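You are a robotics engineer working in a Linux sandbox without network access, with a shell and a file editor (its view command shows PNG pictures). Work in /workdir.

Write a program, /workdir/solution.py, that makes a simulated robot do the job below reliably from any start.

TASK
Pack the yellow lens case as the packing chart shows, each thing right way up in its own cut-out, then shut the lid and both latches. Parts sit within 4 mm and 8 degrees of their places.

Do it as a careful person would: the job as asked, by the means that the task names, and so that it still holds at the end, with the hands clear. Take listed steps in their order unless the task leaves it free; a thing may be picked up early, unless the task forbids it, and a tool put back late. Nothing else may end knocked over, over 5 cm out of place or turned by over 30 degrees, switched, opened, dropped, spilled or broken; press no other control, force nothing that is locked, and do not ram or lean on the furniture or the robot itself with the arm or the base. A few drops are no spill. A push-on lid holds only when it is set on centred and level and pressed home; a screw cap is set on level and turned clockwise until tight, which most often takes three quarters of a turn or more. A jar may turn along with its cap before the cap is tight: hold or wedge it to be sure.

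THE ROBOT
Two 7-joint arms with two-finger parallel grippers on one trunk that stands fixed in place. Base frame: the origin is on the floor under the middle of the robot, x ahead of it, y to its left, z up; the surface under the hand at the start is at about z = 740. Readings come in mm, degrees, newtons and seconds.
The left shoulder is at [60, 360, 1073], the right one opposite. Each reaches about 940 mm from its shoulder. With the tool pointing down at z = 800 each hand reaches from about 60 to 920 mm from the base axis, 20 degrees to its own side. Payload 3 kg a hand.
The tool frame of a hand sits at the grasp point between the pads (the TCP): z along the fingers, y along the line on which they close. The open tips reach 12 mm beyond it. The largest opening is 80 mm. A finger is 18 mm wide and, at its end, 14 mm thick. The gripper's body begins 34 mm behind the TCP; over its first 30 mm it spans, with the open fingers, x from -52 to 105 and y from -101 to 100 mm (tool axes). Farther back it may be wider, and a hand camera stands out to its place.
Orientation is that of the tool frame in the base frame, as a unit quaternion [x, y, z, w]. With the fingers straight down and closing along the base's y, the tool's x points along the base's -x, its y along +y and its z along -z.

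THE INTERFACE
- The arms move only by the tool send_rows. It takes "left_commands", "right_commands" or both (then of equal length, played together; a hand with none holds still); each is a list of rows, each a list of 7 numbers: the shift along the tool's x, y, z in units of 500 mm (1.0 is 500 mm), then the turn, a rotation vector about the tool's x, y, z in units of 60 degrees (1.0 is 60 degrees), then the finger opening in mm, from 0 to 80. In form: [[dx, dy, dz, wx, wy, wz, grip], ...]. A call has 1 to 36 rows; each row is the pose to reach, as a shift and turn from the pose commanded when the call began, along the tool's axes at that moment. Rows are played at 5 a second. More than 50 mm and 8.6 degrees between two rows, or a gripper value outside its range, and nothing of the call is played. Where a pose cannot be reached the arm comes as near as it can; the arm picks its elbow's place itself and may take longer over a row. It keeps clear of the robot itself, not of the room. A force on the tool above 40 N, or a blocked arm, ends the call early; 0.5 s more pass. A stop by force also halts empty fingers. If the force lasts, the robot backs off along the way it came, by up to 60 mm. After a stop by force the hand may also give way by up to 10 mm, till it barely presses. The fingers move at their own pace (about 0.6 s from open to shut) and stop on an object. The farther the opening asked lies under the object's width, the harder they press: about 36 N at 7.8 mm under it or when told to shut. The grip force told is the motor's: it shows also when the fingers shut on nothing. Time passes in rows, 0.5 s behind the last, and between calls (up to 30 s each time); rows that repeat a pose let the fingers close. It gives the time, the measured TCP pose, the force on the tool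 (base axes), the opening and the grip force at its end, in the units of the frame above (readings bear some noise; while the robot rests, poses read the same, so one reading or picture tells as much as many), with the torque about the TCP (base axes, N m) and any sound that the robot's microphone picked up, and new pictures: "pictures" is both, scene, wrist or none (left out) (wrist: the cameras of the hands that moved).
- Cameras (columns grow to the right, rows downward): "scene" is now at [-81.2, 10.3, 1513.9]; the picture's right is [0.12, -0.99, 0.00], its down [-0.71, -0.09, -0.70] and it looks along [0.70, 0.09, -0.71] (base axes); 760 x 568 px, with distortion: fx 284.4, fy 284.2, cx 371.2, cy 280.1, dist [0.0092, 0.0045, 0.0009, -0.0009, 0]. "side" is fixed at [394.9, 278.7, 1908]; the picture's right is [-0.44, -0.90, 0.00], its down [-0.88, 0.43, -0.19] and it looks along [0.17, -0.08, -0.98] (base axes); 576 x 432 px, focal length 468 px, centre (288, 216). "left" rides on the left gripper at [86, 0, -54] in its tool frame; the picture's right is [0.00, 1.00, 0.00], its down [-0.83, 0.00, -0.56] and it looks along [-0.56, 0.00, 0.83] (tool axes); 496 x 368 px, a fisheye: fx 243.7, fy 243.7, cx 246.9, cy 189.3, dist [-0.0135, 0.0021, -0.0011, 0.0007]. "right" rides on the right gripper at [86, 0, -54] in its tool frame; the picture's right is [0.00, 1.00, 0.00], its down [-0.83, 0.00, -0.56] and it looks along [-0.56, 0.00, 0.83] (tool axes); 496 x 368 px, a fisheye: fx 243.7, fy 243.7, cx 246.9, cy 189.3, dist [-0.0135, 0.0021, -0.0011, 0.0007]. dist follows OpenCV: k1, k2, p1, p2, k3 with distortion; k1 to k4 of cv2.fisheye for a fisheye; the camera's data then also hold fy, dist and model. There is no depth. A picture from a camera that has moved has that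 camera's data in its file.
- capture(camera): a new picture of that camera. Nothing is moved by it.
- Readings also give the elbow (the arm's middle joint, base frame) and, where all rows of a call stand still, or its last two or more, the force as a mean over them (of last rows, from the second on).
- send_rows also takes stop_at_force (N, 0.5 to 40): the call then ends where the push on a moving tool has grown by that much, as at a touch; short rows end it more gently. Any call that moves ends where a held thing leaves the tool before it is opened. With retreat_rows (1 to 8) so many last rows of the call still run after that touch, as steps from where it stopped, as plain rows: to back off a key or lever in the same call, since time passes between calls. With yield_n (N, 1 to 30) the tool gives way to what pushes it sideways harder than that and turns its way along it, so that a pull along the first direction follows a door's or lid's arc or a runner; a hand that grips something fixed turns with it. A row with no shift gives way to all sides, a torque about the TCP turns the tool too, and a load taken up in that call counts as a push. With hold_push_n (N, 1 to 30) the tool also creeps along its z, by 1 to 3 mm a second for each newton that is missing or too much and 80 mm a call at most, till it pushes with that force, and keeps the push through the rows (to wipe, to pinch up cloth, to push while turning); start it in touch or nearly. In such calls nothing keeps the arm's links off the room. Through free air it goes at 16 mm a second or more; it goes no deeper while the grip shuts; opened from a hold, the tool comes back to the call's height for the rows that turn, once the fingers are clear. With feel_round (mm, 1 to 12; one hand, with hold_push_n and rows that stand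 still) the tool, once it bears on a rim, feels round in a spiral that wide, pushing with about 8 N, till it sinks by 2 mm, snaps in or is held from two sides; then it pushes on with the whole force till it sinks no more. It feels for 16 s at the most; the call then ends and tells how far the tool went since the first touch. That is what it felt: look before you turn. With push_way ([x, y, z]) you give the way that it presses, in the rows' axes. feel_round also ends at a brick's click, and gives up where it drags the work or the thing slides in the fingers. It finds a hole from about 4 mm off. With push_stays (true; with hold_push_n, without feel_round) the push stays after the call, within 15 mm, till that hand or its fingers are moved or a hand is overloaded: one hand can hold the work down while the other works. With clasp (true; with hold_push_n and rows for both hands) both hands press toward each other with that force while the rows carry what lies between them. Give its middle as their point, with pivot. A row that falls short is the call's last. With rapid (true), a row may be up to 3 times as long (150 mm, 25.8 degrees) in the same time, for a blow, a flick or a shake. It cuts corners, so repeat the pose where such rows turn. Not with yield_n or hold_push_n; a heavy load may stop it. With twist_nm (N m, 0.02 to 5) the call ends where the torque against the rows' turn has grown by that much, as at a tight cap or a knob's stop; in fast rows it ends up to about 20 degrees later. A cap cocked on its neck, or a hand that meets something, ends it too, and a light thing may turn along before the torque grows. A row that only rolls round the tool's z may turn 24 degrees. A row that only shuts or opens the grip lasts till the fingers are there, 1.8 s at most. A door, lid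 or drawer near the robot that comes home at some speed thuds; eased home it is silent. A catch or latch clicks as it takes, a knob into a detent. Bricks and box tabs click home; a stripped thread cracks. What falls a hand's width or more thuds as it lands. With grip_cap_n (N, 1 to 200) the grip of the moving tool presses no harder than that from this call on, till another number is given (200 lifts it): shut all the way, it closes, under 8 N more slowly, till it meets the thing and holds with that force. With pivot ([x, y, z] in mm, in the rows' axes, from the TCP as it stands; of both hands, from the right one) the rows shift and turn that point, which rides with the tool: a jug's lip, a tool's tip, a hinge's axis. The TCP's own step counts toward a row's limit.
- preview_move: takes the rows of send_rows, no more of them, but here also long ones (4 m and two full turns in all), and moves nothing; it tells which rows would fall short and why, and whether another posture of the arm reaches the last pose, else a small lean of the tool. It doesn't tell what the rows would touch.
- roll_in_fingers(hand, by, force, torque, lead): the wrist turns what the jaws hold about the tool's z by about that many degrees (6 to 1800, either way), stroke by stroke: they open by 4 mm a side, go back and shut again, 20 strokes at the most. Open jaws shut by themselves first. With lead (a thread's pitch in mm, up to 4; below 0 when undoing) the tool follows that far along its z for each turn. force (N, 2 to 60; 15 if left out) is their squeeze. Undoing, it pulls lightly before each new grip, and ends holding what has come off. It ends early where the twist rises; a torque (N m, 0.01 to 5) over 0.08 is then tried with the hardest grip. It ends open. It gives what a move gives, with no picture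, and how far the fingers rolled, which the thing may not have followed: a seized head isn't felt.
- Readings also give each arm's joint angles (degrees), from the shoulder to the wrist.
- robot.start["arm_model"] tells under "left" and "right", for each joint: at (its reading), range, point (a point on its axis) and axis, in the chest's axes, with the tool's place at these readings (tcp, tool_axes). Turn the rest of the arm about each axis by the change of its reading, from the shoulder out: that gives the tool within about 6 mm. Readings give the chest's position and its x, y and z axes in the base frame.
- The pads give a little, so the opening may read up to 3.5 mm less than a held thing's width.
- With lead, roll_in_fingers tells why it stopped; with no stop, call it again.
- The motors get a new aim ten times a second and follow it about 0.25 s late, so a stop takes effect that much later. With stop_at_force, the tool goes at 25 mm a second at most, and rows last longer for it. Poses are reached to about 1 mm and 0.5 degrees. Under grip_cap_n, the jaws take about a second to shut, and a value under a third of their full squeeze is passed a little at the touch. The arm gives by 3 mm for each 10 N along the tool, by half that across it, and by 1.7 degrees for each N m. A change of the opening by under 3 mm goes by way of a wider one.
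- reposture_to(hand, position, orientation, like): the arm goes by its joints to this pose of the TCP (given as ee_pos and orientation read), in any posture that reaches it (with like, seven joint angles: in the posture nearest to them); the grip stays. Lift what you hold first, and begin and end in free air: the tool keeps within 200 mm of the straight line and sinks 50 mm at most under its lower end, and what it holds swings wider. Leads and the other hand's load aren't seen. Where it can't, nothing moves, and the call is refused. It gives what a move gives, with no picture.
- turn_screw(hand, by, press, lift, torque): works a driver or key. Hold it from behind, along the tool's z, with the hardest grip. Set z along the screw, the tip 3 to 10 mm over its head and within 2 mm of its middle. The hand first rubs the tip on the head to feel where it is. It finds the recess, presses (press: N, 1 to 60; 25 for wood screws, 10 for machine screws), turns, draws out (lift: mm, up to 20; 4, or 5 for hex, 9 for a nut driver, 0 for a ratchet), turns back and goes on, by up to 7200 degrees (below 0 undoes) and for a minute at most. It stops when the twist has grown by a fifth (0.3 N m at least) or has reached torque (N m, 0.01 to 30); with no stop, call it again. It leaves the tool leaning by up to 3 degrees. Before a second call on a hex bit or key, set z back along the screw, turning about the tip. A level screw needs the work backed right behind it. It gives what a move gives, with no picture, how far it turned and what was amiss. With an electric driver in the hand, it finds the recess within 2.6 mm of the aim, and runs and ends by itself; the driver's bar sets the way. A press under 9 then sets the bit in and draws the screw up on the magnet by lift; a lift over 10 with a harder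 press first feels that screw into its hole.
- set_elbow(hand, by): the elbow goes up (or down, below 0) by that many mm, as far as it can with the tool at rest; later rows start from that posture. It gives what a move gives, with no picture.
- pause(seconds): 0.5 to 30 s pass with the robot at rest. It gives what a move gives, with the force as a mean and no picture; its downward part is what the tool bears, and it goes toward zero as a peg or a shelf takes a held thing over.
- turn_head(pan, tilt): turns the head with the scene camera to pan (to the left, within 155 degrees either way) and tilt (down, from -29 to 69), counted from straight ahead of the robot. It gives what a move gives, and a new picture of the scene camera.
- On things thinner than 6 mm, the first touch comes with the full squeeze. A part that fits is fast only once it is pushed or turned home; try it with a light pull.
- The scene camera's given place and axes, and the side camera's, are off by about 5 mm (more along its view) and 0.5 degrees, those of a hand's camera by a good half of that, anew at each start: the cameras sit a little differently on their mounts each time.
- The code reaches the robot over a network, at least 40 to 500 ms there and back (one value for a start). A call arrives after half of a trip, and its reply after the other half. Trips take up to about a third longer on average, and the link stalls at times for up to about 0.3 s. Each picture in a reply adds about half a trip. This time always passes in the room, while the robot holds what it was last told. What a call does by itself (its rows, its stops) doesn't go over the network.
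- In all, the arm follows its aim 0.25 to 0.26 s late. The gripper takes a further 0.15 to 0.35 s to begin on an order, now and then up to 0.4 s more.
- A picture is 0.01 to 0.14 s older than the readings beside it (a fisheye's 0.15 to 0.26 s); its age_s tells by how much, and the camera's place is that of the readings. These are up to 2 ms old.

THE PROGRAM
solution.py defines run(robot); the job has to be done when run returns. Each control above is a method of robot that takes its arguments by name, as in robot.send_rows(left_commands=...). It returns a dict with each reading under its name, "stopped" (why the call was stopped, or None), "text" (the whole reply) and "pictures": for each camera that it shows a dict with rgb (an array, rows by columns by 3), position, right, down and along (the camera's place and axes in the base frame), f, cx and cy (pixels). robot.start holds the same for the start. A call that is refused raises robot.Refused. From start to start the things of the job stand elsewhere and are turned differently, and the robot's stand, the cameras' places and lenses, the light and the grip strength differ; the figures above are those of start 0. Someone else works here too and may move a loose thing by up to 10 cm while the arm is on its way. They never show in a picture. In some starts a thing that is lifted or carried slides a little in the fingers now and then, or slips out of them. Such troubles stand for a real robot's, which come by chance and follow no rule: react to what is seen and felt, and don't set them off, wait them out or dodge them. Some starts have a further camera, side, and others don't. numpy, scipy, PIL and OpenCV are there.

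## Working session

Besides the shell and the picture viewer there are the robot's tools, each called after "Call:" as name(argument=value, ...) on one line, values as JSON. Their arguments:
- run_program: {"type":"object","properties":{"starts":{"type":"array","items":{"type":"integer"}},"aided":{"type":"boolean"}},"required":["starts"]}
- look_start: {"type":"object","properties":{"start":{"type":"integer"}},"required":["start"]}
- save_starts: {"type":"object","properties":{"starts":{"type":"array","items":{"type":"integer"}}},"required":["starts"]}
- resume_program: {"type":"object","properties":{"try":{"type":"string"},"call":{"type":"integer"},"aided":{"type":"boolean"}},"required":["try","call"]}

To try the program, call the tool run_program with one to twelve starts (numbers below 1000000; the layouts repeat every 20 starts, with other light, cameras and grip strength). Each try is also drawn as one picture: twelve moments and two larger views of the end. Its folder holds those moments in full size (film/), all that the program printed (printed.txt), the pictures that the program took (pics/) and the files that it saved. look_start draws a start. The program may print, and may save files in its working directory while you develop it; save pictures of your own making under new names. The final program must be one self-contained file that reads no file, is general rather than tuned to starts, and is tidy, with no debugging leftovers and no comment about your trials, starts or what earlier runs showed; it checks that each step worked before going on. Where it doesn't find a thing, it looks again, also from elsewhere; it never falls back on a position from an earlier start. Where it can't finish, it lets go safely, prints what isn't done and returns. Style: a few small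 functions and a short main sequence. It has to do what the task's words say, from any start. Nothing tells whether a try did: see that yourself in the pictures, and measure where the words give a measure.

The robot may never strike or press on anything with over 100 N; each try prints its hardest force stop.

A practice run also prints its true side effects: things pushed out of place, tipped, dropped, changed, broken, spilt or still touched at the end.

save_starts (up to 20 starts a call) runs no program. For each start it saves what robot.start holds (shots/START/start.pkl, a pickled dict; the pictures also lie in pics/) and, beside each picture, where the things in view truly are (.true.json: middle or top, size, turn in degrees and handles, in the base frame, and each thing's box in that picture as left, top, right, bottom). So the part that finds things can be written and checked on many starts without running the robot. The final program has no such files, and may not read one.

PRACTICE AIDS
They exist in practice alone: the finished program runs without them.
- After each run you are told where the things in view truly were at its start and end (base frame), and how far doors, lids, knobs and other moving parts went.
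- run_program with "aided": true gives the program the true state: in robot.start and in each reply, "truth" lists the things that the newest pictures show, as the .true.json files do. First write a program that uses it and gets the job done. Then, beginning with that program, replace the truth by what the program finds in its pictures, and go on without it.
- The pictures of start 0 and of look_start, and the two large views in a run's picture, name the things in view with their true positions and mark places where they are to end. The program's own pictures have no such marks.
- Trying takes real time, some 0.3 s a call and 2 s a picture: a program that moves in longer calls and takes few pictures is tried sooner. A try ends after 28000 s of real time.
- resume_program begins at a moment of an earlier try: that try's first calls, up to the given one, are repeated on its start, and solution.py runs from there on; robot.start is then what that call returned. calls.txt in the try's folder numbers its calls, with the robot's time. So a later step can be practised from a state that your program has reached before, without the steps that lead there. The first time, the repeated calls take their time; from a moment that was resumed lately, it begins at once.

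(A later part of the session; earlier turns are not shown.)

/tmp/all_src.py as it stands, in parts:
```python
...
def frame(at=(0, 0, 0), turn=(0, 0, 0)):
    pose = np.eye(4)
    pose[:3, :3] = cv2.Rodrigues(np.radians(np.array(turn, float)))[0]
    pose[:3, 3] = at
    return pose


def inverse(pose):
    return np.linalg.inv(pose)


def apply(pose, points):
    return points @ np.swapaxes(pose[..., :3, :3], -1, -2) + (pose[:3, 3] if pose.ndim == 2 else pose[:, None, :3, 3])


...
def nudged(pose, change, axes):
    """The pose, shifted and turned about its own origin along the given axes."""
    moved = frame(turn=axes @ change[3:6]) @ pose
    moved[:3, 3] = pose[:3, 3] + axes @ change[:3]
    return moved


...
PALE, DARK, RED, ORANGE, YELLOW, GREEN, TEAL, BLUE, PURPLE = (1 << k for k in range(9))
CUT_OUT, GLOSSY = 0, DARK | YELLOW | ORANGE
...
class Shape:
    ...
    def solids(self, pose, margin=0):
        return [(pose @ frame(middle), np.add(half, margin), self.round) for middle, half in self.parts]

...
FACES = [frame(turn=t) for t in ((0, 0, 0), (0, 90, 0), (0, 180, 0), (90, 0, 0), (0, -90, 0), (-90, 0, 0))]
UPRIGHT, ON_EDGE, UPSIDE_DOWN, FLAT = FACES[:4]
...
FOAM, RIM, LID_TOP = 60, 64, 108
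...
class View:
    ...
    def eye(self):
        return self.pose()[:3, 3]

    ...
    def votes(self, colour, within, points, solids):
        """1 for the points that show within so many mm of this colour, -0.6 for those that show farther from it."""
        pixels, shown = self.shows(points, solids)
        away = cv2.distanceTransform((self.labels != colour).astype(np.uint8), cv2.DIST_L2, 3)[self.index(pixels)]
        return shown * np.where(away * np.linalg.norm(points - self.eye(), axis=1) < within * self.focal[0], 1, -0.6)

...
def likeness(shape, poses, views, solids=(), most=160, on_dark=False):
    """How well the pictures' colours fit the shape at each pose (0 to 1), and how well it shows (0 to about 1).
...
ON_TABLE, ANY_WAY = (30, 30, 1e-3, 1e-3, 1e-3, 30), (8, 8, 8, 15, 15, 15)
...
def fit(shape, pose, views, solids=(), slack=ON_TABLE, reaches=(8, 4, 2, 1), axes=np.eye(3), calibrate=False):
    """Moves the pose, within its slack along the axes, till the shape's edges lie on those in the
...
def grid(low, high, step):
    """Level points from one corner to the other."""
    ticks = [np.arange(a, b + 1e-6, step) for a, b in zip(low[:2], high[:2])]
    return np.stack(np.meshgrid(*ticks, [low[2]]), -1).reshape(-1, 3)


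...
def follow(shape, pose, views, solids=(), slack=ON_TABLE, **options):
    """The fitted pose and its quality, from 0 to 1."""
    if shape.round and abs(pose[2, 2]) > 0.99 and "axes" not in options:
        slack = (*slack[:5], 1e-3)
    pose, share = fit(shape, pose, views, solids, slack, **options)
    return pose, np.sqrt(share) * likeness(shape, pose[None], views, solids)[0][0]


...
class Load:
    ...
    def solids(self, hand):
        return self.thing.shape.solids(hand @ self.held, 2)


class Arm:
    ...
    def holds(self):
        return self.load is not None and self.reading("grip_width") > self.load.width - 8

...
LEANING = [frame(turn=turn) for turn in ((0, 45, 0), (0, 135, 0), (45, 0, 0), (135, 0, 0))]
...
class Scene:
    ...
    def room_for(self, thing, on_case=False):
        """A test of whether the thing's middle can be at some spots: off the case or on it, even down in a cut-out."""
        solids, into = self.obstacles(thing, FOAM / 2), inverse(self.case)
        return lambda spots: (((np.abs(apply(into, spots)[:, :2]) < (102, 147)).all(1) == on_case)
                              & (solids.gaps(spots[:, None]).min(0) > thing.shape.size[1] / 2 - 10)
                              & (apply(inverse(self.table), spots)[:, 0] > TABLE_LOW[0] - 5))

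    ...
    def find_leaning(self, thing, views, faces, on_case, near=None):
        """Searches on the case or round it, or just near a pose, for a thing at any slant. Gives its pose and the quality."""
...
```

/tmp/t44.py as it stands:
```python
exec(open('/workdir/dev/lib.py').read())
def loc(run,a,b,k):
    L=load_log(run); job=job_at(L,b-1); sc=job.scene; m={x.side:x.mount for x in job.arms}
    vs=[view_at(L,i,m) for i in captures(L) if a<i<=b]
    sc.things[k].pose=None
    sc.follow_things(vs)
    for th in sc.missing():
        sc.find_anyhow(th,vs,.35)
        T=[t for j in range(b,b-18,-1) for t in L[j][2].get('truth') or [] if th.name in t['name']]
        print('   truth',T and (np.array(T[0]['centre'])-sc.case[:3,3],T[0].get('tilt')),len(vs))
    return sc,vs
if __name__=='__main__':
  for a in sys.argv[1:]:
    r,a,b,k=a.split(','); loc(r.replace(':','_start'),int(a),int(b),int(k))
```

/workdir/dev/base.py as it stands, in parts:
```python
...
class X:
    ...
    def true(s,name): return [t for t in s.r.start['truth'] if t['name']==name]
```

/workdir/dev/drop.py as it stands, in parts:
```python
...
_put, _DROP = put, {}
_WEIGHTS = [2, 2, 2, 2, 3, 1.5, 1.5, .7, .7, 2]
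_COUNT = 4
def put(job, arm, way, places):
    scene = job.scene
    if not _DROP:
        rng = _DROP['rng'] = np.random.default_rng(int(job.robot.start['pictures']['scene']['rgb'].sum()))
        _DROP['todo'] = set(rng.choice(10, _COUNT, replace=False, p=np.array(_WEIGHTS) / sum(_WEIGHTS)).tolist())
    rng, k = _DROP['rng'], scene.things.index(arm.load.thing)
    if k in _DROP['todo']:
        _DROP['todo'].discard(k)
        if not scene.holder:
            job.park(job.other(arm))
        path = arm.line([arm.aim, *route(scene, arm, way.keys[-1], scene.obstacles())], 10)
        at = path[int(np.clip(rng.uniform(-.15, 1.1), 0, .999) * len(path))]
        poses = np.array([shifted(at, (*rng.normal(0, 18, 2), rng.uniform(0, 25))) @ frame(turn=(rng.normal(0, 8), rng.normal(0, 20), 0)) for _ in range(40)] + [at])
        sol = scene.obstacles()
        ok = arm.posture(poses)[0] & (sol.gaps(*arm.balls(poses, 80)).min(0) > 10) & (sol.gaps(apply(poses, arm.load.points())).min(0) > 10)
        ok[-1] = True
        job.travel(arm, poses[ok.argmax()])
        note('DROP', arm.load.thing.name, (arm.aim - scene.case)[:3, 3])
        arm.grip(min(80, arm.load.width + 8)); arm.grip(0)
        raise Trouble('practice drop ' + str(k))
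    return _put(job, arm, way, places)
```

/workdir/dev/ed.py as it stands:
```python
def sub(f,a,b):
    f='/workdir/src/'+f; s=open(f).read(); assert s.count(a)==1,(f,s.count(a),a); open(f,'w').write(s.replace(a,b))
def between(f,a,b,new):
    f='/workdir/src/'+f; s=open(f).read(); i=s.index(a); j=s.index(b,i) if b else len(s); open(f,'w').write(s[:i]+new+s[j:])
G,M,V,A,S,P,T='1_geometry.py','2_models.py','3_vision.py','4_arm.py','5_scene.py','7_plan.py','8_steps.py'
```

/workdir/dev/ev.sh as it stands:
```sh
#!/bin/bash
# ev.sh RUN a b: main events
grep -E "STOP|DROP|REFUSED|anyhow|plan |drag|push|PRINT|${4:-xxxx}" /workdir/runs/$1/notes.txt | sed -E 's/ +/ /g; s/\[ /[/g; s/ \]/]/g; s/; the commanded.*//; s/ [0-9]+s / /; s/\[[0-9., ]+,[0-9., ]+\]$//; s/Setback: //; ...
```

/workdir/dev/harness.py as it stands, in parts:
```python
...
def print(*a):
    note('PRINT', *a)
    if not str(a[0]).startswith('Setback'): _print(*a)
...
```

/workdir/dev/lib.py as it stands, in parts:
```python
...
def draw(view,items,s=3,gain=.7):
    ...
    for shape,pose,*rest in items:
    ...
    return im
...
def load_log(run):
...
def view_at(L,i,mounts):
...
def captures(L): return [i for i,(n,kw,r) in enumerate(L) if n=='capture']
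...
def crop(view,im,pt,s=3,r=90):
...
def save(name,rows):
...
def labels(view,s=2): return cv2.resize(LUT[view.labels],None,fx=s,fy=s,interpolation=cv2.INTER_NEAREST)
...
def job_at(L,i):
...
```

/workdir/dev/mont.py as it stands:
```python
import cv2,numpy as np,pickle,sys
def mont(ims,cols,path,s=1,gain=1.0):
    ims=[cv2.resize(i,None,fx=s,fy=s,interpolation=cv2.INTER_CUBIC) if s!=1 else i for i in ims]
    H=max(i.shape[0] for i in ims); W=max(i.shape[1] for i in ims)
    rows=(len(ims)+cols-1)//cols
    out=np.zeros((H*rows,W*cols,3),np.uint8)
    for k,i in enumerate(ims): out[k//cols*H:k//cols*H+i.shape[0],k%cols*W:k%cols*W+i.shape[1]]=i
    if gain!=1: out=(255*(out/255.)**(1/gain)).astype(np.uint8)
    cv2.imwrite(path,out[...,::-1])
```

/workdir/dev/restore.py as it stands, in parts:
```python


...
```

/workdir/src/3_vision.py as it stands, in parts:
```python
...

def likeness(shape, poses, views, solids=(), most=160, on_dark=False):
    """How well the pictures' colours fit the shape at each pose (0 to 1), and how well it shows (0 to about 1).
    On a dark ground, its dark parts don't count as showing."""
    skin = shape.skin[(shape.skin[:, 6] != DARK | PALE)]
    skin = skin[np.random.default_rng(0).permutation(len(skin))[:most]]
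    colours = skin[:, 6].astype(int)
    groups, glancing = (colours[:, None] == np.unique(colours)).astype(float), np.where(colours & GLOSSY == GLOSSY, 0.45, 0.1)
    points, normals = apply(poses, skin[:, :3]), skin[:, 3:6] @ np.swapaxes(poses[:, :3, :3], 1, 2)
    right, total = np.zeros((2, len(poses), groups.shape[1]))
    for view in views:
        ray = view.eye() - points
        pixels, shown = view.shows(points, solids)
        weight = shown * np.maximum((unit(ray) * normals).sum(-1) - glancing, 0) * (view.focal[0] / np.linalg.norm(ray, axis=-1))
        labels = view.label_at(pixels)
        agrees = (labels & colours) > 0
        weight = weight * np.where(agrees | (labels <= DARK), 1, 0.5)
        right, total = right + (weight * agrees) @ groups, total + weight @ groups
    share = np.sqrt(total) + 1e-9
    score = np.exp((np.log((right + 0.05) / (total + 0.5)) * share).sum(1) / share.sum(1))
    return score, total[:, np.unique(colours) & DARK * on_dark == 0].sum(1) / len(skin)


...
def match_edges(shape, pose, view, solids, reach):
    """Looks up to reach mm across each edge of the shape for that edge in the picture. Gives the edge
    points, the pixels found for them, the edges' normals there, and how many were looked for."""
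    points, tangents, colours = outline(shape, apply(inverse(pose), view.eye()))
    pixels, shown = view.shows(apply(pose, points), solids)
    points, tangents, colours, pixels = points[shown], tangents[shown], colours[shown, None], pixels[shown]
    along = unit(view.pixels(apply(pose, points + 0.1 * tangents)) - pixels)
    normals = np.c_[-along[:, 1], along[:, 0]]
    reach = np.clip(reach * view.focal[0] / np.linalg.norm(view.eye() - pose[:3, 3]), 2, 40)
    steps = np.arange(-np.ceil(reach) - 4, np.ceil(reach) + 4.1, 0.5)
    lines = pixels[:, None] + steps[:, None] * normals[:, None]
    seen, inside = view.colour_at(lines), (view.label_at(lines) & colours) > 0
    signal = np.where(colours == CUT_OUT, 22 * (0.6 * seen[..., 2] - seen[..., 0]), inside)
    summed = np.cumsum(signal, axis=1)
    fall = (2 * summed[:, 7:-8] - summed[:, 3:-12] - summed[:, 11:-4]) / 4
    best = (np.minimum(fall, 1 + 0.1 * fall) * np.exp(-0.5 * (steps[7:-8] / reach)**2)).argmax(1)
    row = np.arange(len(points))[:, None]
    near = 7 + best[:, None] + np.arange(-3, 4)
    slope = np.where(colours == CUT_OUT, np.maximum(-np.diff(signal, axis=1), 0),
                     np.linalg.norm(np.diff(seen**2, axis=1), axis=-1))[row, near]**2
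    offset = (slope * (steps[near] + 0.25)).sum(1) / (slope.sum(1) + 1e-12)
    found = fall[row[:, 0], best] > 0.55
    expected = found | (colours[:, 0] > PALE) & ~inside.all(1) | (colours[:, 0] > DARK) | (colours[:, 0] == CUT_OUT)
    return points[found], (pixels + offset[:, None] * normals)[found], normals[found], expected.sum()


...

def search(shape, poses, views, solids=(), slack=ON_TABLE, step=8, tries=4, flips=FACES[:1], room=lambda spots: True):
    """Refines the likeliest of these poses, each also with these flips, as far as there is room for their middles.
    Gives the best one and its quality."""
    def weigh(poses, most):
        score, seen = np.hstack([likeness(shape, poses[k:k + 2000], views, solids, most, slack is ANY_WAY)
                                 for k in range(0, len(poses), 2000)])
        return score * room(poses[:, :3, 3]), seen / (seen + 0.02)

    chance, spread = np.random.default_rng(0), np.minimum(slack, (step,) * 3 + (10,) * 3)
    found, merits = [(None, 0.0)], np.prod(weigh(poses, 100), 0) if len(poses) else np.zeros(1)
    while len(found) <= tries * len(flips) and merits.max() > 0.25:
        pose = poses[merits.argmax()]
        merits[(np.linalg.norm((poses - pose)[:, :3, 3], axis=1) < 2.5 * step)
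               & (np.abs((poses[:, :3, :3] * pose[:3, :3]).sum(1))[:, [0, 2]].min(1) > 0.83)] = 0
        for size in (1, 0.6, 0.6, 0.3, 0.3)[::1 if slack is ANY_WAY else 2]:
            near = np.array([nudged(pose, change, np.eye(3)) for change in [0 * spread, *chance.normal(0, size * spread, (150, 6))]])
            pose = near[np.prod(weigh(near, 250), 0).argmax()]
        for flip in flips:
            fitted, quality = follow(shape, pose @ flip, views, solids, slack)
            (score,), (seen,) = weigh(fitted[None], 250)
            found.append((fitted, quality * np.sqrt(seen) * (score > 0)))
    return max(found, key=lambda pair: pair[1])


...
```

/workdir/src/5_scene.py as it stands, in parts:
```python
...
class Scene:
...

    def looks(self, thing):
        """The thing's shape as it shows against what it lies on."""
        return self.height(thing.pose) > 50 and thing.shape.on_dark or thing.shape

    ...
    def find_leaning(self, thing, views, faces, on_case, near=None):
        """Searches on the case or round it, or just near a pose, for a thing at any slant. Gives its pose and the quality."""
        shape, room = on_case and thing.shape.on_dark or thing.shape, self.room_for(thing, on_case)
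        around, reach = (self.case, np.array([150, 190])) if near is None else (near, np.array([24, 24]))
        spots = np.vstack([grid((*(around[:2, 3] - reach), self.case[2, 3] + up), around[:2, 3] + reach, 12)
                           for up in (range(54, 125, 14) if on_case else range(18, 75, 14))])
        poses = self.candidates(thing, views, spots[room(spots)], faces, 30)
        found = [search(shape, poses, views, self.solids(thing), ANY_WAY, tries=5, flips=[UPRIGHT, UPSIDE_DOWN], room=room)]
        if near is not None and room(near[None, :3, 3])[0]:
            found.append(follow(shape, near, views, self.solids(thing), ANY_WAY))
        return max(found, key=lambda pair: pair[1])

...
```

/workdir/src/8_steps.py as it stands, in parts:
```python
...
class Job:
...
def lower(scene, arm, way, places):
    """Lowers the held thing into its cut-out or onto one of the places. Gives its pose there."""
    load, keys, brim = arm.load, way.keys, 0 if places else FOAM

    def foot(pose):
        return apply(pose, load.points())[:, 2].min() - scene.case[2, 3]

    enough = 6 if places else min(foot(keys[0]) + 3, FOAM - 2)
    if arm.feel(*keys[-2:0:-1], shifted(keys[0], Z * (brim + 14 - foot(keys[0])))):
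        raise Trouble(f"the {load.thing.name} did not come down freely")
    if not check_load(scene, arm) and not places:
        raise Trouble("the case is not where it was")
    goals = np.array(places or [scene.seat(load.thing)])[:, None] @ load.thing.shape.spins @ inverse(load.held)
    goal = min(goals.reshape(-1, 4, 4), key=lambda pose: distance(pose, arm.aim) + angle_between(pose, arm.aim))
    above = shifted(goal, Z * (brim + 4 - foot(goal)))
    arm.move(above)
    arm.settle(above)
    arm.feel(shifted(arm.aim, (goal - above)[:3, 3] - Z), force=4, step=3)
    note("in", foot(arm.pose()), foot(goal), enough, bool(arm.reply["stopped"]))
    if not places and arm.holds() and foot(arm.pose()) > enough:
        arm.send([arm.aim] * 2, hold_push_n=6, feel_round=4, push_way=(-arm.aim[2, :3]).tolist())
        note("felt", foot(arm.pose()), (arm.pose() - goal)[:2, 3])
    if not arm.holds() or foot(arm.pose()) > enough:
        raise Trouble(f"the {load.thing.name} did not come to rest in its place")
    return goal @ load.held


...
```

```bash
cd /workdir; cat > /tmp/t45.py <<'EOF'
exec(open('/tmp/t44.py').read().split("if __name__")[0])
L=load_log('018_start81'); job=job_at(L,380); sc=job.scene; m={x.side:x.mount for x in job.arms}; th=sc.things[3]
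vs=[view_at(L,i,m) for i in captures(L) if 253<i<=269]; sol=sc.solids(th)
pose,share=fit(th.shape,th.pose,vs,sol,ANY_WAY); print(share,likeness(th.shape,pose[None],vs,sol))
rows=[[crop(v,draw(v,[(th.shape,pose,sol)]),pose[:3,3],r=170) for v in vs],[crop(v,labels(v,3),pose[:3,3],r=170) for v in vs]]
L=load_log('018_start73'); job=job_at(L,270); sc=job.scene; m={x.side:x.mount for x in job.arms}; th=sc.things[2]
vs=[view_at(L,i,m) for i in captures(L) if 152<i<=179]; sol=sc.solids(th); sh=th.shape.on_dark
pose,share=fit(sh,th.pose,vs,sol,ANY_WAY); print(share,likeness(sh,pose[None],vs,sol),pose[:3,3]-th.pose[:3,3])
rows+=[[crop(v,draw(v,[(sh,pose,sol)]),pose[:3,3],r=100) for v in vs],[crop(v,labels(v,3),pose[:3,3],r=100) for v in vs]]
save('/tmp/a.png',rows)
EOF
python3 /tmp/t45.py
```

```text
0.36254980079681276 (array([0.93]), array([0.86]))
0.5174825174825175 (array([0.85]), array([1.21])) [-1.51  0.53 -1.71]
```

View /tmp/a.png

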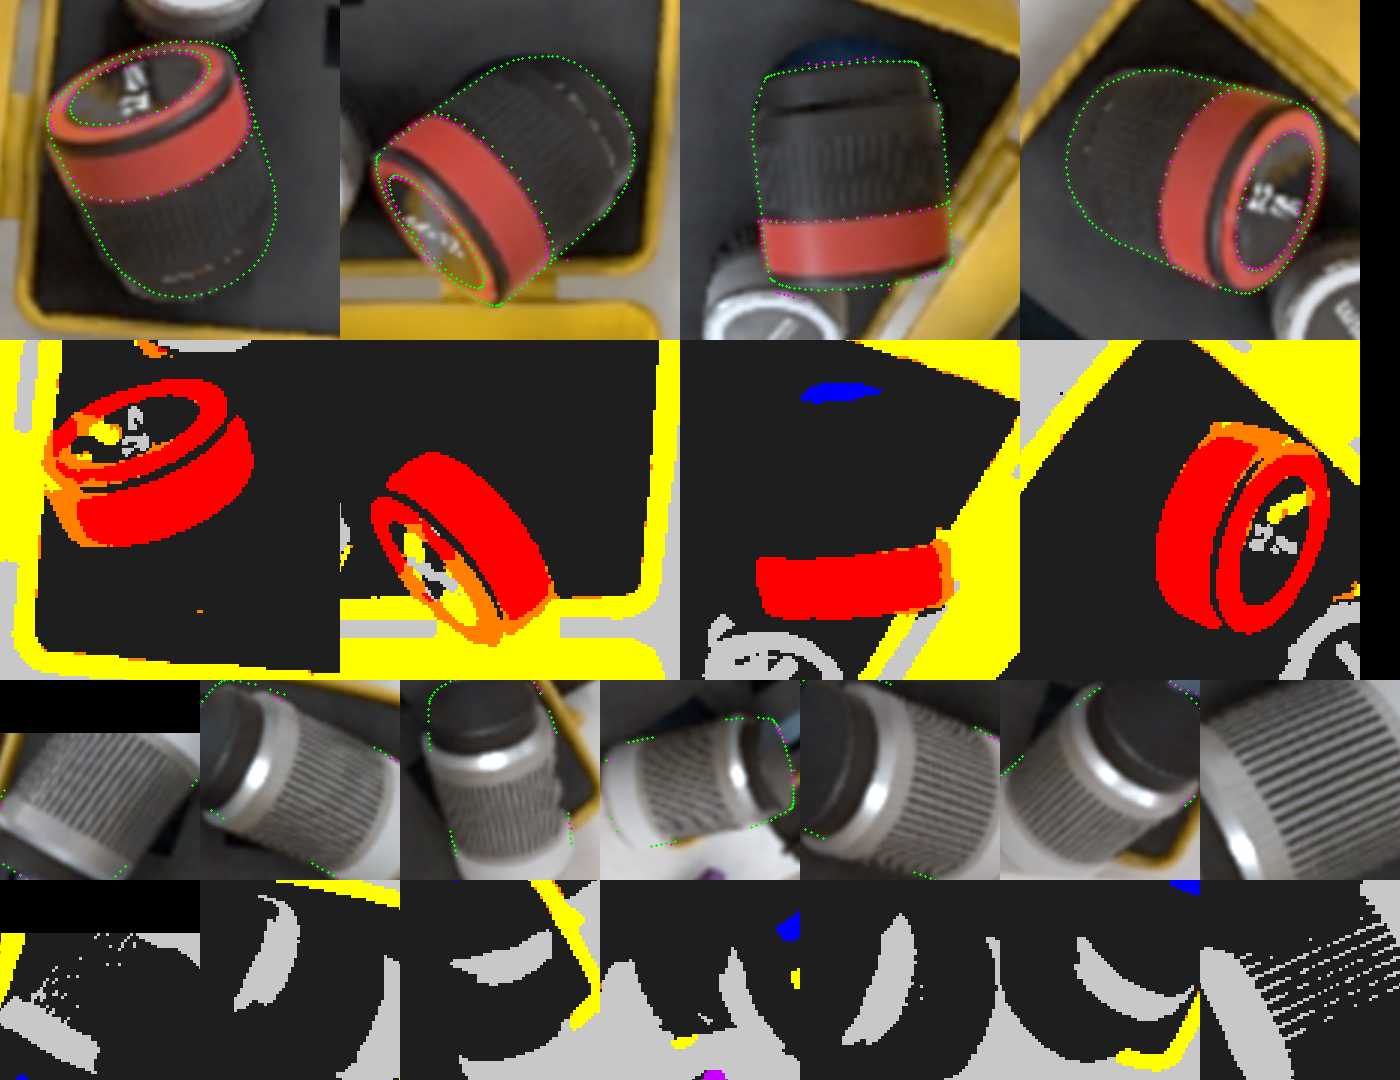

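```bash
cd /workdir; cat > /tmp/e5.py <<'EOF'
exec(open('/workdir/dev/ed.py').read())
sub(V,"""    expected = found | (colours[:, 0] > PALE) & ~inside.all(1) | (colours[:, 0] > DARK) | (colours[:, 0] == CUT_OUT)
""","""    expected = found | (colours[:, 0] != PALE) & ~(inside.all(1) & (colours[:, 0] & DARK > 0))
""")
EOF
python3 /tmp/e5.py; python3 /tmp/t44.py 018:81,253,269,3 018:81,410,425,3 | grep -v follow; sed -n 1,200p /tmp/t30.py 2>/dev/null | head -5; ls /tmp/t*.py | tail -30; ls dev
```

```text
anyhow wide lens 0.59 [48.53 88.58 79.12] [ 0.37 -0.72  0.59] [0.0, 0.0, 0.06, 0.59, -0.05]
   truth (array([48.88, 87.88, 78.03]), 53) 4
anyhow wide lens 0.59 [48.98 90.56 78.35] [ 0.68 -0.53  0.5 ] [0.0, 0.02, 0.0, 0.59, -0.05]
   truth (array([49.88, 89.88, 78.03]), 57) 4
exec(open('/workdir/dev/lib.py').read())
L=load_log('016_start59'); c=[i for i in captures(L) if 320<i<345]; print(c)
job=job_at(L,c[0]); m={a.side:a.mount for a in job.arms}; sc=job.scene
vs=[view_at(L,i,m) for i in c[1:4]]
t=time.time(); print(sc.follow_case(vs)); old=sc.case; print(sc.find_case(vs),sc.lid,(sc.case-old)[:3,3],time.time()-t); print(sc.follow_case(vs),(sc.case-old)[:3,3])
/tmp/t17.py
/tmp/t18.py
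/tmp/t19.py
/tmp/t2.py
/tmp/t20.py
/tmp/t21.py
/tmp/t22.py
/tmp/t23.py
/tmp/t24.py
/tmp/t25.py
/tmp/t26.py
/tmp/t3.py
/tmp/t30.py
/tmp/t31.py
/tmp/t32.py
/tmp/t33.py
/tmp/t34.py
/tmp/t35.py
/tmp/t4.py
/tmp/t40.py
/tmp/t41.py
/tmp/t42.py
/tmp/t43.py
/tmp/t44.py
/tmp/t45.py
/tmp/t5.py
/tmp/t6.py
/tmp/t7.py
/tmp/t8.py
/tmp/t9.py
ba.npy
ba.py
base.py
build.py
calls.py
cam.py
cmp.py
drop.py
e1.py
e2.py
e3.py
e4.py
ed.py
ev.sh
harness.py
lib.py
lifts.py
m6.npy
mont.py
n.sh
restore.py
state.py
sum.py
track.py
x1.py
x2.py
x3.py
xlib.py
```

```bash
cd /workdir; cat dev/cmp.py; python3 dev/cmp.py 018 4 | cut -c1-150 | head -70
```

```text
"""cmp.py PREFIX: anyhow results against the truth"""
import sys,glob,re,pickle,numpy as np
np.set_printoptions(precision=0,suppress=True)
for d in sorted(glob.glob('/workdir/runs/'+sys.argv[1]+'*')):
    L=pickle.load(open(d+'/log.pkl','rb')); out=[]; n=0
    for l in open(d+'/notes.txt'):
        m=re.match(r'#(\d+) \d+s anyhow ([a-z ]+) ([\d.]+) \[(.*?)\]',l)
        if not m: continue
        i,name,q,p=int(m[1]),m[2],float(m[3]),np.array(m[4].split(),float); n+=1
        c=np.array(L[i][2]['state']['case'])[:3,3]; T=[]
        for j in range(i,max(0,i-25),-1):
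            T+=[t for t in L[j][2].get('truth') or [] if name in t['name']]
        if not T: out.append(f'#{i} {name} {q} {p} no truth'); continue
        e=min((np.array(t['centre'])-c-p for t in T),key=np.linalg.norm)
        if np.linalg.norm(e)>float(sys.argv[2]) or q<.5: out.append(f'#{i} {name[:6]} {q} {p} off {e}')
    print(d[-11:],n,'; '.join(out)[:900]); del L
018_start71 18 
018_start72 14 #118 air bl 0.25 [  87. -313.   43.] off [  3.   8. -22.]; #169 air bl 0.13 [  68. -303.   21.] off [22. -2.  0.]; #210 fishey 0.44 [ 6
018_start73 32 #179 portra 0.49 [ 118. -128.   27.] off [-165.  211.   55.]; #190 portra 0.15 [ 124. -121.   29.] off [-171.  204.   53.]; #207 portra
018_start74 20 
018_start75 7 
018_start76 12 
018_start77 10 
018_start78 13 #191 portra 0.4 [114. 124.  38.] off [ -78. -115.   44.]; #201 portra 0.26 [ 74. 108. 155.] off [-38. -98. -73.]; #217 portra 0.34 [39.
018_start79 8 
018_start80 8 
018_start81 48 #410 wide l 0.55 [44. 92. 78.] off [ 6. -2. -0.]; #569 wide l 0.55 [43. 92. 78.] off [ 7. -2.  0.]; #584 wide l 0.49 [42. 94. 82.] off 
018_start82 15 #398 batter 0.32 [  -3. -428.   27.] off [  9. -23.   0.]; #415 batter 0.37 [79. 96. 68.] off [ -73. -547.  -41.]; #437 batter 0.0 [ 77
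```

```bash
cd /workdir; python3 dev/cmp.py 018_start7[38] 4; dev/ev.sh 018_start78 150 420 | cut -c1-110;  dev/ev.sh 018_start71 0 820 | grep -v "^#[0-9]* plan.* 0 $" | cut -c1-100
```

```text
018_start73 32 #179 portra 0.49 [ 118. -128.   27.] off [-165.  211.   55.]; #190 portra 0.15 [ 124. -121.   29.] off [-171.  204.   53.]; #207 portra 0.34 [-64. 145.  88.] off [ 16. -62.  -6.]; #226 portra 0.37 [-32. 130.  86.] off [-16. -47.  -4.]; #239 portra 0.25 [-34. 131.  87.] off [-14. -48.  -5.]; #452 portra 0.47 [-41. 128.  83.] off [ -7. -45.  -1.]; #460 portra 0.27 [-39. 129.  86.] off [ -8. -46.  -4.]; #475 portra 0.26 [-102.   22.  112.] off [ 54.  61. -30.]; #526 portra 0.42 [   1. -121.   80.] off [-48. 204.   2.]; #539 portra 0.4 [   6. -144.   84.] off [-54. 227.  -2.]
018_start78 13 #191 portra 0.4 [114. 124.  38.] off [ -78. -115.   44.]; #201 portra 0.26 [ 74. 108. 155.] off [-38. -98. -73.]; #217 portra 0.34 [39.  2. 67.] off [-3.  8. 14.]
#155 plan portrait lens c6 left w50 pick[y-14 t0 o72 n2 c0] place[y0 t0 o56 n2 c5] 0 
#170 DROP portrait lens [40 36.6 241.3]
#191 anyhow portrait lens 0.40 [114 124.4 38.] [-0. 0. 1.] 
#201 anyhow portrait lens 0.26 [73 107.7 154.8] [-0.7 0.3 0.6] 
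#217 anyhow portrait lens 0.34 [38 1.6 67.4] [0. -0.5 -0.9] 
#235 anyhow portrait lens 0.71 [35. 9 82.2] [-0.8 -0.5 0.4] 
#247 anyhow portrait lens 0.72 [34 9.5 82.] [-0.7 -0.5 0.4] 
#247 plan portrait lens c25 right w50 pick[y36 t-18 o72 n2 c7] place[y150 t44 o56 n2 c5] 0 
#274 plan wide lens c8 right w56 pick[y17 t-10 o78 n2 c2] place[y15 t-9 o62 n2 c4] 0 
#302 plan card holder c6 right w14 pick[y18 t0 o36 n2 c3] place[y90 t0 o20 n2 c3] 0 
#323 plan battery c9 right w20 pick[y-43 t9 o42 n2 c3] place[y0 t10 o26 n2 c3] 0 
#344 plan battery c6 left w20 pick[y-40 t0 o42 n2 c3] place[y0 t0 o26 n2 c3] 0 
#368 plan lens brush c12 left w16 pick[y7 t0 o38 n2 c4] place[y-89 t0 o22 n2 c8] 0 
#379 DROP lens brush [-79 349.7 147.9]
#401 anyhow lens brush 0.83 [-94 510.6 11.] [-0. 0. -1.] 
#416 anyhow lens brush 0.79 [-94. 510 11.] [0. -0. -1.] 
#416 plan flash unit c18 right w34 pick[y6 t-9 o56 n2 c5] place[y90 t-9 o40 n2 c2] 0 
#55 DROP air blower [63 -283.1 180.2]
#76 anyhow air blower 0.90 [36. -213 21.] [-0.4 0.9 0.] 
#88 anyhow air blower 0.90 [35 -213.7 21.] [-0.4 0.9 -0.] 
#88 plan air blower c18 right w42 pick[y-69 t0 o64 n2 c4] place[y44 t0 o48 n2 c2] 7 0.00
#90 PRINT things have moved near the air blower.
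#108 anyhow wide lens 0.76 [-23 -303.3 30.] [-0. 0. 1.] 
#117 anyhow wide lens 0.78 [-23 -303.7 30.] [0. -0. 1.] 
#117 plan air blower c17 right w42 pick[y-69 t0 o64 n2 c4] place[y44 t0 o48 n2 c2] 7 0.00
#120 PRINT things have moved near the air blower.
#138 anyhow wide lens 0.76 [-24 -303.8 30.] [0. -0. 1.] 
#147 anyhow wide lens 0.78 [-23 -303.7 30.] [-0. 0. 1.] 
#158 STOP row 7 (left hand): the held thing left the tool
#158 PRINT the left arm stopped: row 7 (left hand): the held thing left the tool
#178 anyhow fisheye lens 0.77 [7 278.7 25.] [0. -0. 1.] 
#187 anyhow fisheye lens 0.76 [7 278.8 25.] [0. 0. 1.] 
#191 PRINT the fisheye lens is not where it was.
#209 anyhow fisheye lens 0.74 [-6 360.9 25.] [-0. 0. 1.] 
#219 anyhow fisheye lens 0.74 [-6 360.3 25.] [0. 0. 1.] 
#252 DROP portrait lens [20 125.8 199.3]
#273 anyhow portrait lens 0.74 [52. 83 77.6] [0.4 -0.7 0.7] 
#291 anyhow portrait lens 0.72 [51 83.5 78.4] [0.4 -0.6 0.7] 
#291 plan portrait lens c32 left w50 pick[y-29 t-5 o72 n2 c20] place[y180 t-45 o56 n2 c4] 6 1.00
#339 PRINT the portrait lens did not come to rest in its place.
#373 DROP wide lens [32 -5.4 187.9]
#393 anyhow wide lens 0.61 [19. -2 89.9] [0.1 -0. 1.] [0.0, 0.03, 0.0, 0.61, -0.05]
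#401 anyhow wide lens 0.61 [19 -3.3 90.6] [0. 0. 1.] [0.0, 0.0, 0.0, 0.61, -0.05]
#456 DROP card holder [-122 -192.7 173.3]
#477 anyhow card holder 0.90 [-88 -191.6 7.] [1. -0.3 0.] 
#486 anyhow card holder 0.90 [-88. -191 7.] [1. -0.3 -0.] 
#486 plan card holder c45 right w46 pick[y54 t0 o68 n2 c29] place[y0 t0 o52 n2 c2] 8 0.00
#503 plan card holder c25 right w46 pick[y4 t44 o68 n2 c5] place[y135 t-45 o52 n2 c5] 10 0.00
#655 STOP row 7 (left hand): the held thing left the tool
#655 PRINT the left arm stopped: row 7 (left hand): the held thing left the tool
#676 anyhow portrait lens 0.74 [60 318.7 38.] [-0. 0. 1.] 
#687 anyhow portrait lens 0.70 [60 318.9 38.] [0. 0. 1.] 
#706 plan air blower c17 right w42 pick[y-67 t29 o64 n2 c5] place[y0 t30 o48 n2 c2] 8 0.00
#818 PRINT The case is packed, and its lid and both latches are shut.
```

```bash
cd /workdir; cat > /tmp/t46.py <<'EOF'
exec(open('/workdir/dev/lib.py').read())
_search=search
def note(*a):0
EP=[('018_start73',152,179),('018_start73',428,452),('018_start73',507,526),('018_start73',278,302),('018_start78',170,191),('018_start71',252,273)]
for run,a,b in EP[int(sys.argv[1])::2]:
    L=load_log(run); job=job_at(L,b-1); sc=job.scene; m={x.side:x.mount for x in job.arms}; th=sc.things[2]; th.pose=None
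    vs=[view_at(L,i,m) for i in captures(L) if a<i<=b]
    T=[t for j in range(b,b-18,-1) for t in L[j][2].get('truth') or [] if th.name in t['name']]
    for tries in (5,14):
        search=lambda *a,**k:_search(*a,**dict(k,tries=tries)); t=time.time()
        pose,q=sc.find_leaning(th,vs,FACES[:3]+LEANING[:2],True)
        print(run,b,len(vs),tries,'%.2f'%q,pose[:3,3]-T[0]['centre'],'%.0fs'%(time.time()-t))
EOF
python3 /tmp/t46.py 0 > /tmp/o1 & python3 /tmp/t46.py 1 > /tmp/o2; wait; cat /tmp/o1 /tmp/o2
```

```text
018_start73 179 7 5 0.56 [ 8.97 47.1   1.23] 39s
018_start73 179 7 14 0.57 [ 8.59 47.17  1.54] 39s
018_start73 526 7 5 0.50 [ 6.63 42.28 -1.92] 40s
018_start73 526 7 14 0.82 [-0.67 -0.22  0.51] 47s
018_start78 191 7 5 0.22 [ -98.77 -129.57   34.08] 38s
018_start78 191 7 14 0.22 [ -98.77 -129.57   34.08] 40s
018_start73 452 7 5 0.83 [-0.71 -0.    0.09] 41s
018_start73 452 7 14 0.83 [-0.71 -0.    0.09] 39s
018_start73 302 7 5 0.40 [  45.32 -207.74    0.24] 40s
018_start73 302 7 14 0.83 [-0.85 -0.09  0.3 ] 48s
018_start71 273 7 5 0.74 [-0.22 -0.81 -0.45] 38s
018_start71 273 7 14 0.74 [-0.22 -0.81 -0.45] 38s
```

```bash
cd /workdir; cat > /tmp/t47.py <<'EOF'
exec(open('/workdir/dev/lib.py').read())
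def note(*a):0
for run,a,b,c in [('018_start73',152,179,270),('018_start78',170,191,247)]:
    L=load_log(run); true=job_at(L,c+1).scene.things[2].pose; job=job_at(L,b-1); sc=job.scene; m={x.side:x.mount for x in job.arms}; th=sc.things[2]; th.pose=None
    vs=[view_at(L,i,m) for i in captures(L) if a<i<=b]; sh=th.shape.on_dark; sol=sc.solids(th)
    print(likeness(sh,true[None],vs,sol,100,True),likeness(th.shape,true[None],vs,sol,100,True),follow(sh,true,vs,sol,ANY_WAY)[1])
    room=sc.room_for(th,True); around,reach=sc.case,np.array([150,190])
    spots=np.vstack([grid((*(around[:2, 3] - reach), sc.case[2, 3] + up), around[:2, 3] + reach, 12) for up in range(54,125,14)]); spots=spots[room(spots)]; print(len(spots))
    for colour,within in ((DARK,18),(PALE,36)):
        print('true votes',[float(v.votes(colour,within,true[None,:3,3],sol)[0]) for v in vs])
        spots=spots[sum(v.votes(colour,within,spots,sol) for v in vs)>0]; print(len(spots),np.linalg.norm(spots-true[:3,3],axis=1).min())
    rng=np.random.default_rng(0)
    for s in (2,4,7):
        near=np.array([nudged(true,c,np.eye(3)) for c in rng.normal(0,(s,s,s,2*s,2*s,2*s),(100,6))]); print(s,np.percentile(likeness(sh,near,vs,sol,100,True)[0],[10,50,90]))
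    if c==247: save('/tmp/a.png',[[draw(v,[(sh,true,sol)],1) for v in vs[k:k+3]] for k in (0,3)]+[[labels(v,1) for v in vs[:3]]])
EOF
python3 /tmp/t47.py
```

```text
(array([0.85]), array([0.63])) (array([0.93]), array([0.21])) 0.6347064231051841
1937
true votes [1.0, 1.0, 1.0, 1.0, 1.0, 1.0, 1.0]
1633 6.772423056688537
true votes [1.0, 1.0, 1.0, 1.0, 1.0, 1.0, 1.0]
1407 6.772423056688537
2 [0.7  0.8  0.85]
4 [0.48 0.71 0.82]
7 [0.26 0.53 0.7 ]
(array([0.82]), array([0.72])) (array([0.93]), array([0.5])) 0.7320111903815731
1938
true votes [1.0, 1.0, 1.0, 1.0, 1.0, 1.0, 1.0]
1625 6.413962424788191
true votes [1.0, 1.0, 1.0, 1.0, 1.0, 1.0, 1.0]
1526 6.413962424788191
2 [0.63 0.74 0.82]
4 [0.54 0.67 0.77]
7 [0.33 0.51 0.66]
```

View /tmp/a.png

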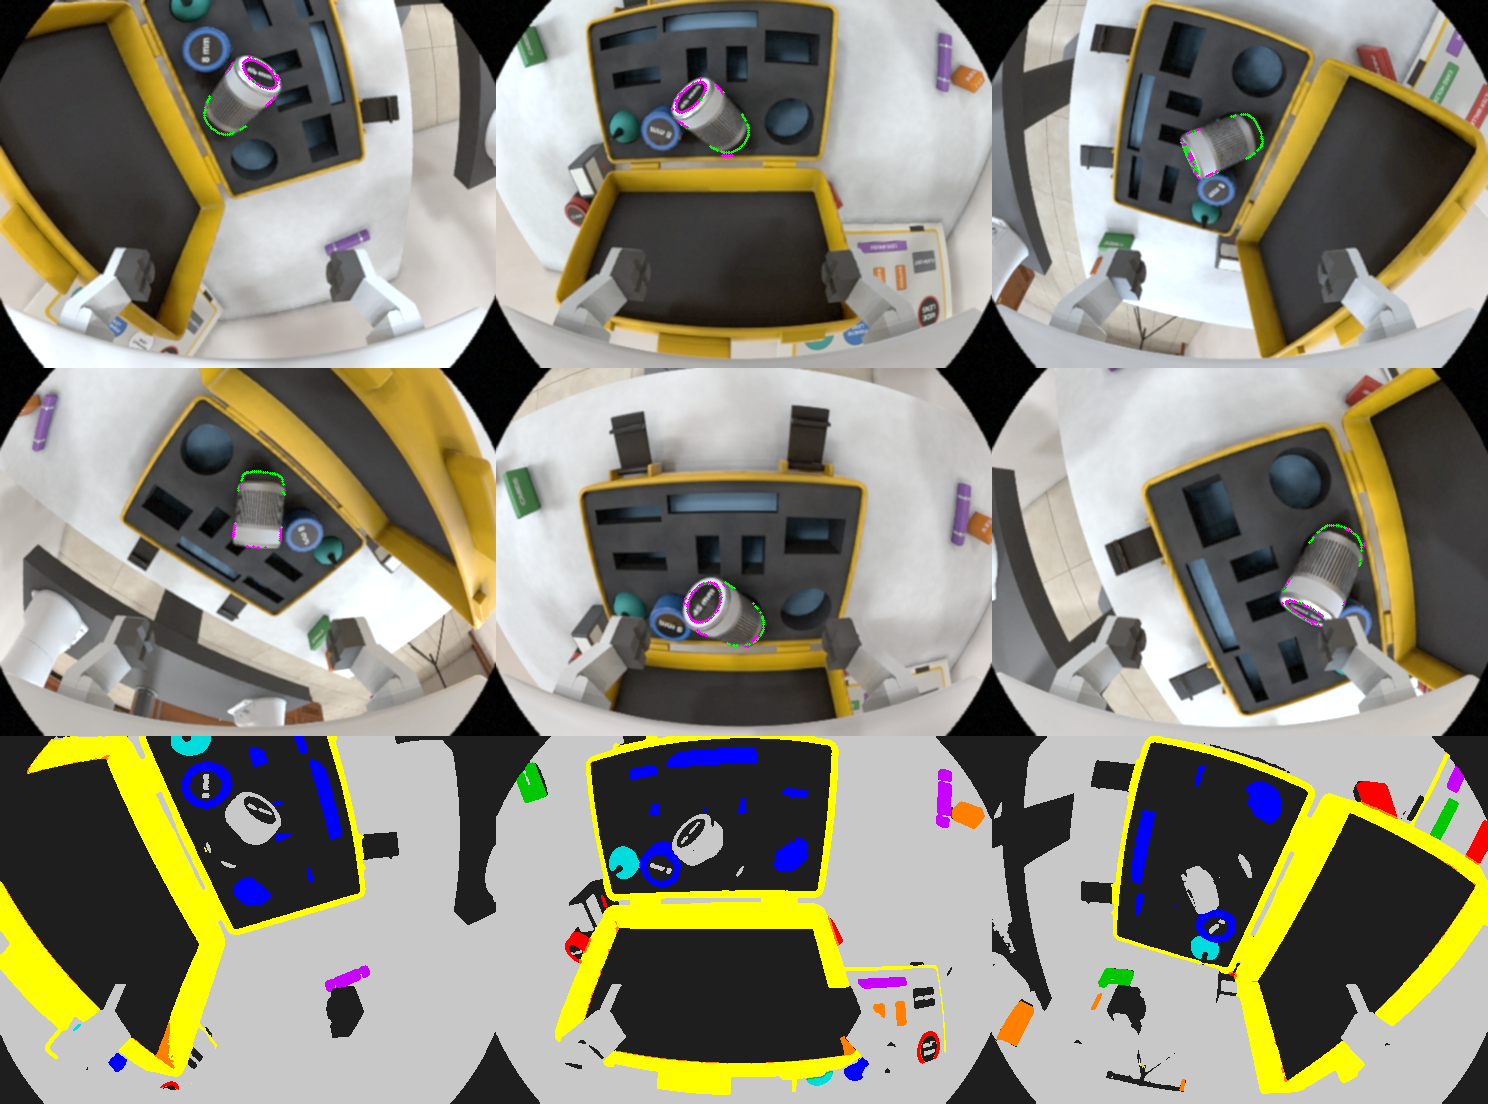

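```bash
cd /workdir; cat > /tmp/e6.py <<'EOF'
exec(open('/workdir/dev/ed.py').read())
sub(V,"def likeness(shape, poses, views, solids=(), most=160, on_dark=False):","def likeness(shape, poses, views, solids=(), most=160, backdrop=None):")
sub(V,"    On a dark ground, its dark parts don't count as showing.","    Parts that have the colours of their backdrop don't count as showing.")
sub(V,"""    right, total = np.zeros((2, len(poses), groups.shape[1]))
""","""    seen, (right, total) = np.zeros(len(poses)), np.zeros((2, len(poses), groups.shape[1]))
""")
sub(V,"""total + weight @ groups
""","""total + weight @ groups
        seen += (weight * (backdrop is None or colours & backdrop(points, view.eye()) == 0)).sum(1)
""")
sub(V,"    return score, total[:, np.unique(colours) & DARK * on_dark == 0].sum(1) / len(skin)","    return score, seen / len(skin)")
sub(V,"flips=FACES[:1], room=lambda spots: True):","flips=FACES[:1], room=lambda spots: True, backdrop=None):")
sub(V,"most, slack is ANY_WAY)","most, backdrop)")
sub(S,"    def looks(self",'''    def backdrop(self, points, eye):
        """The colours that show behind points over the case anyway: the foam's, and beside it any plain one."""
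        rays, eye = (points - eye) @ self.case[:3, :3], apply(inverse(self.case), eye)
        behind = eye + rays * (FOAM - eye[2]) / rays[..., 2:]
        return np.where((np.abs(behind[..., :2]) < (88, 133)).all(-1), DARK, DARK | PALE)

    def looks(self''')
sub(S,"""        found = [search(shape, poses, views, self.solids(thing), ANY_WAY, tries=5, flips=[UPRIGHT, UPSIDE_DOWN], room=room)]
""","""        found = [search(shape, poses, views, self.solids(thing), ANY_WAY, tries=8, flips=[UPRIGHT, UPSIDE_DOWN], room=room,
                        backdrop=self.backdrop if on_case else None)]
""")
EOF
python3 /tmp/e6.py; sed -i 's/for tries in (5,14)/for tries in (8,)/' /tmp/t46.py; python3 /tmp/t46.py 0 > /tmp/o1 & python3 /tmp/t46.py 1 > /tmp/o2; wait; cat /tmp/o1 /tmp/o2
```

```text
018_start73 179 7 8 0.61 [-1.2  -0.49 -1.05] 41s
018_start73 526 7 8 0.84 [-0.73 -0.26  0.58] 41s
018_start78 191 7 8 0.42 [-9.09  1.89 -8.96] 44s
018_start73 452 7 8 0.85 [-0.65 -0.11  0.24] 41s
018_start73 302 7 8 0.83 [-0.8  -0.06  0.3 ] 41s
018_start71 273 7 8 0.75 [-0.17 -0.78 -0.62] 44s
```

```bash
cd /workdir; cat dev/n.sh; dev/n.sh 018_start71 291 372 | grep -v follow | cut -c1-150; echo; dev/n.sh 018_start73 563 608 | grep -v follow| cut -c1-150
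```

```text
#!/bin/bash
sed -E 's/ +/ /g; s/\[ /[/g; s/ \]/]/g; s/; the commanded.*//; s/ [0-9]+s / /' /workdir/runs/$1/notes.txt | awk -v a=$2 -v b=$3 '{k=substr($1,2)+0; if(k>=a&&k<=b) print}' | cut -c1-160
#291 anyhow portrait lens 0.72 [51.4 83.5 78.4] [0.4 -0.6 0.7] [0.0, 0.0, 0.0, 0.72]
#291 plan portrait lens c32 left w50 pick[y-29 t-5 o72 n2 c20] place[y180 t-45 o56 n2 c4] 6 1.00
#298 near portrait lens 0.57 [-0. -0.1 -0.] False
#300 near portrait lens 0.62 [-0.4 0.3 -0.] False
#301 width 49.50 50.00
#314 held portrait lens 0.64 [-0.1 0.5 -0.1] [0. 0. -0.] 0.64 0.71
#314 case 0.00 [0. 0. 0.] [-0. 0. -0.1]
#316 in 1.99 -0.00 6 True
#319 stands 0.74
#319 plan portrait lens c10 left w50 pick[y-15 t0 o72 n2 c3] place[y0 t0 o56 n2 c5] 0 
#326 near portrait lens 0.59 [0.1 -0.6 0.] False
#328 near portrait lens 0.48 [1. -0.7 0.] False
#329 width 48.90 50.00
#335 held portrait lens 0.75 [-0.2 -0.5 -1.9] [0.2 -0.3 0.] 0.75 0.74
#335 case 0.89 [0.3 -0. 0.] [-0. 0. -0.1]
#338 in 18.75 16.00 18.68 True
#339 felt 18.75 [0.9 0.4]
#339 PRINT Setback: the portrait lens did not come to rest in its place.
#341 held portrait lens 0.76 [-0.2 -0.6 -1.7] [-0. -0.4 0.] 0.76 0.78
#341 case 0.90 [-0.2 0. 0.] [-0. 0. -0.]
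#349 case 0.82 [-0. 0.4 0.] [-0. 0. 0.4]
#354 held portrait lens 0.65 [-0.6 0. -1.6] [-0.1 -0.4 0.] 0.65 0.70
#354 case 0.72 [-1. 1.5 -0.] [-0. 0. 0.2]
#356 in 3.04 -0.00 6 True
#359 stands 0.60
#359 plan wide lens c4 right w56 pick[y18 t0 o78 n2 c1] place[y15 t0 o62 n2 c3] 0 
#366 near wide lens 0.74 [0.8 0.2 0.] False
#368 near wide lens 0.63 [1.4 -0.6 0.] False
#370 width 54.80 56.00

#563 anyhow portrait lens 0.81 [-48.1 83. 82.3] [0.3 1. -0.1] [0.0, 0.0, 0.0, 0.81]
#563 plan portrait lens c29 left w50 pick[y-106 t-35 o72 n2 c10] place[y-134 t59 o56 n2 c8] 0 
#568 near portrait lens 0.33 [2.1 2.3 -0.] False
#570 near portrait lens 0.36 [-0.3 -1.5 -0.] False
#571 width 49.40 50.00
#579 held portrait lens 0.89 [-0.8 -0.3 1.] [0.2 -0.5 0.] 0.89 0.89
#579 case 0.80 [0.1 -0.3 -0.] [0. 0. 0.4]
#581 in 59.06 16.00 22.17 True
#582 felt 22.99 [-1.8 -3.6]
#582 PRINT Setback: the portrait lens did not come to rest in its place.
#584 held portrait lens 0.89 [-0.7 -0.4 1.] [0.3 -0.5 0.] 0.89 0.85
#584 case 0.72 [0.1 -0.7 -0.] [0. 0. 0.3]
#597 case 0.94 [0.1 0.2 0.] [0. 0. 0.3]
#603 held portrait lens 0.89 [0.3 -0. 0.9] [0. 0.2 0.] 0.89 0.89
#603 case 0.00 [0. 0. 0.] [0. 0. 0.3]
#605 in 3.07 0.00 6 True
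#608 stands 0.80
#608 plan lens brush c16 left w16 pick[y-75 t9 o38 n2 c5] place[y-89 t10 o22 n2 c9] 0 
```

```bash
cd /workdir; cat > /tmp/e7.py <<'EOF'
exec(open('/workdir/dev/ed.py').read())
sub(T,"""    enough = 6 if places else min(foot(keys[0]) + 3, FOAM - 2)
""","""    def is_down(within):
        return foot(arm.pose()) < min(foot(keys[0]) + within, FOAM - 2)

""")
sub(T,"""    note("in", foot(arm.pose()), foot(goal), enough, bool(arm.reply["stopped"]))
    if not places and arm.holds() and foot(arm.pose()) > enough:
""","""    note("in", foot(arm.pose()), foot(goal), foot(keys[0]), bool(arm.reply["stopped"]))
    if not places and arm.holds() and not is_down(4):
""")
sub(T,"    if not arm.holds() or foot(arm.pose()) > enough:","    if not arm.holds() or not is_down(8):")
EOF
python3 /tmp/e7.py; sed -n '/^def lower/,/^def put/p' src/8_steps.py
python3 - <<'EOF'
s=open('/workdir/dev/drop.py').read()
s=s.replace("_WEIGHTS = [2, 2, 2, 2, 3, 1.5, 1.5, .7, .7, 2]","_WEIGHTS = [2, 2, 2, 2, 7, 1.5, 1.5, .7, .7, 4]").replace("_COUNT = 4","_COUNT = 3")
s=s.replace("frame(turn=(rng.normal(0, 8),","frame(turn=(rng.normal(0, 8) + (k == 4) * 45 * rng.choice([-1, 1]),")
s=s.replace("(*rng.normal(0, 18, 2), rng.uniform(0, 25))","(*rng.normal(0, 12, 2), rng.uniform(0, 25) + (k == 4) * 20)")
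open('/workdir/dev/drop.py','w').write(s)
EOF
```

```text
def lower(scene, arm, way, places):
    """Lowers the held thing into its cut-out or onto one of the places. Gives its pose there."""
    load, keys, brim = arm.load, way.keys, 0 if places else FOAM

    def foot(pose):
        return apply(pose, load.points())[:, 2].min() - scene.case[2, 3]

    def is_down(within):
        return foot(arm.pose()) < min(foot(keys[0]) + within, FOAM - 2)

    if arm.feel(*keys[-2:0:-1], shifted(keys[0], Z * (brim + 14 - foot(keys[0])))):
        raise Trouble(f"the {load.thing.name} did not come down freely")
    if not check_load(scene, arm) and not places:
        raise Trouble("the case is not where it was")
    goals = np.array(places or [scene.seat(load.thing)])[:, None] @ load.thing.shape.spins @ inverse(load.held)
    goal = min(goals.reshape(-1, 4, 4), key=lambda pose: distance(pose, arm.aim) + angle_between(pose, arm.aim))
    above = shifted(goal, Z * (brim + 4 - foot(goal)))
    arm.move(above)
    arm.settle(above)
    arm.feel(shifted(arm.aim, (goal - above)[:3, 3] - Z), force=4, step=3)
    note("in", foot(arm.pose()), foot(goal), foot(keys[0]), bool(arm.reply["stopped"]))
    if not places and arm.holds() and not is_down(4):
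        arm.send([arm.aim] * 2, hold_push_n=6, feel_round=4, push_way=(-arm.aim[2, :3]).tolist())
        note("felt", foot(arm.pose()), (arm.pose() - goal)[:2, 3])
    if not arm.holds() or not is_down(8):
        raise Trouble(f"the {load.thing.name} did not come to rest in its place")
    return goal @ load.held


def put(job, arm, way, places):
```

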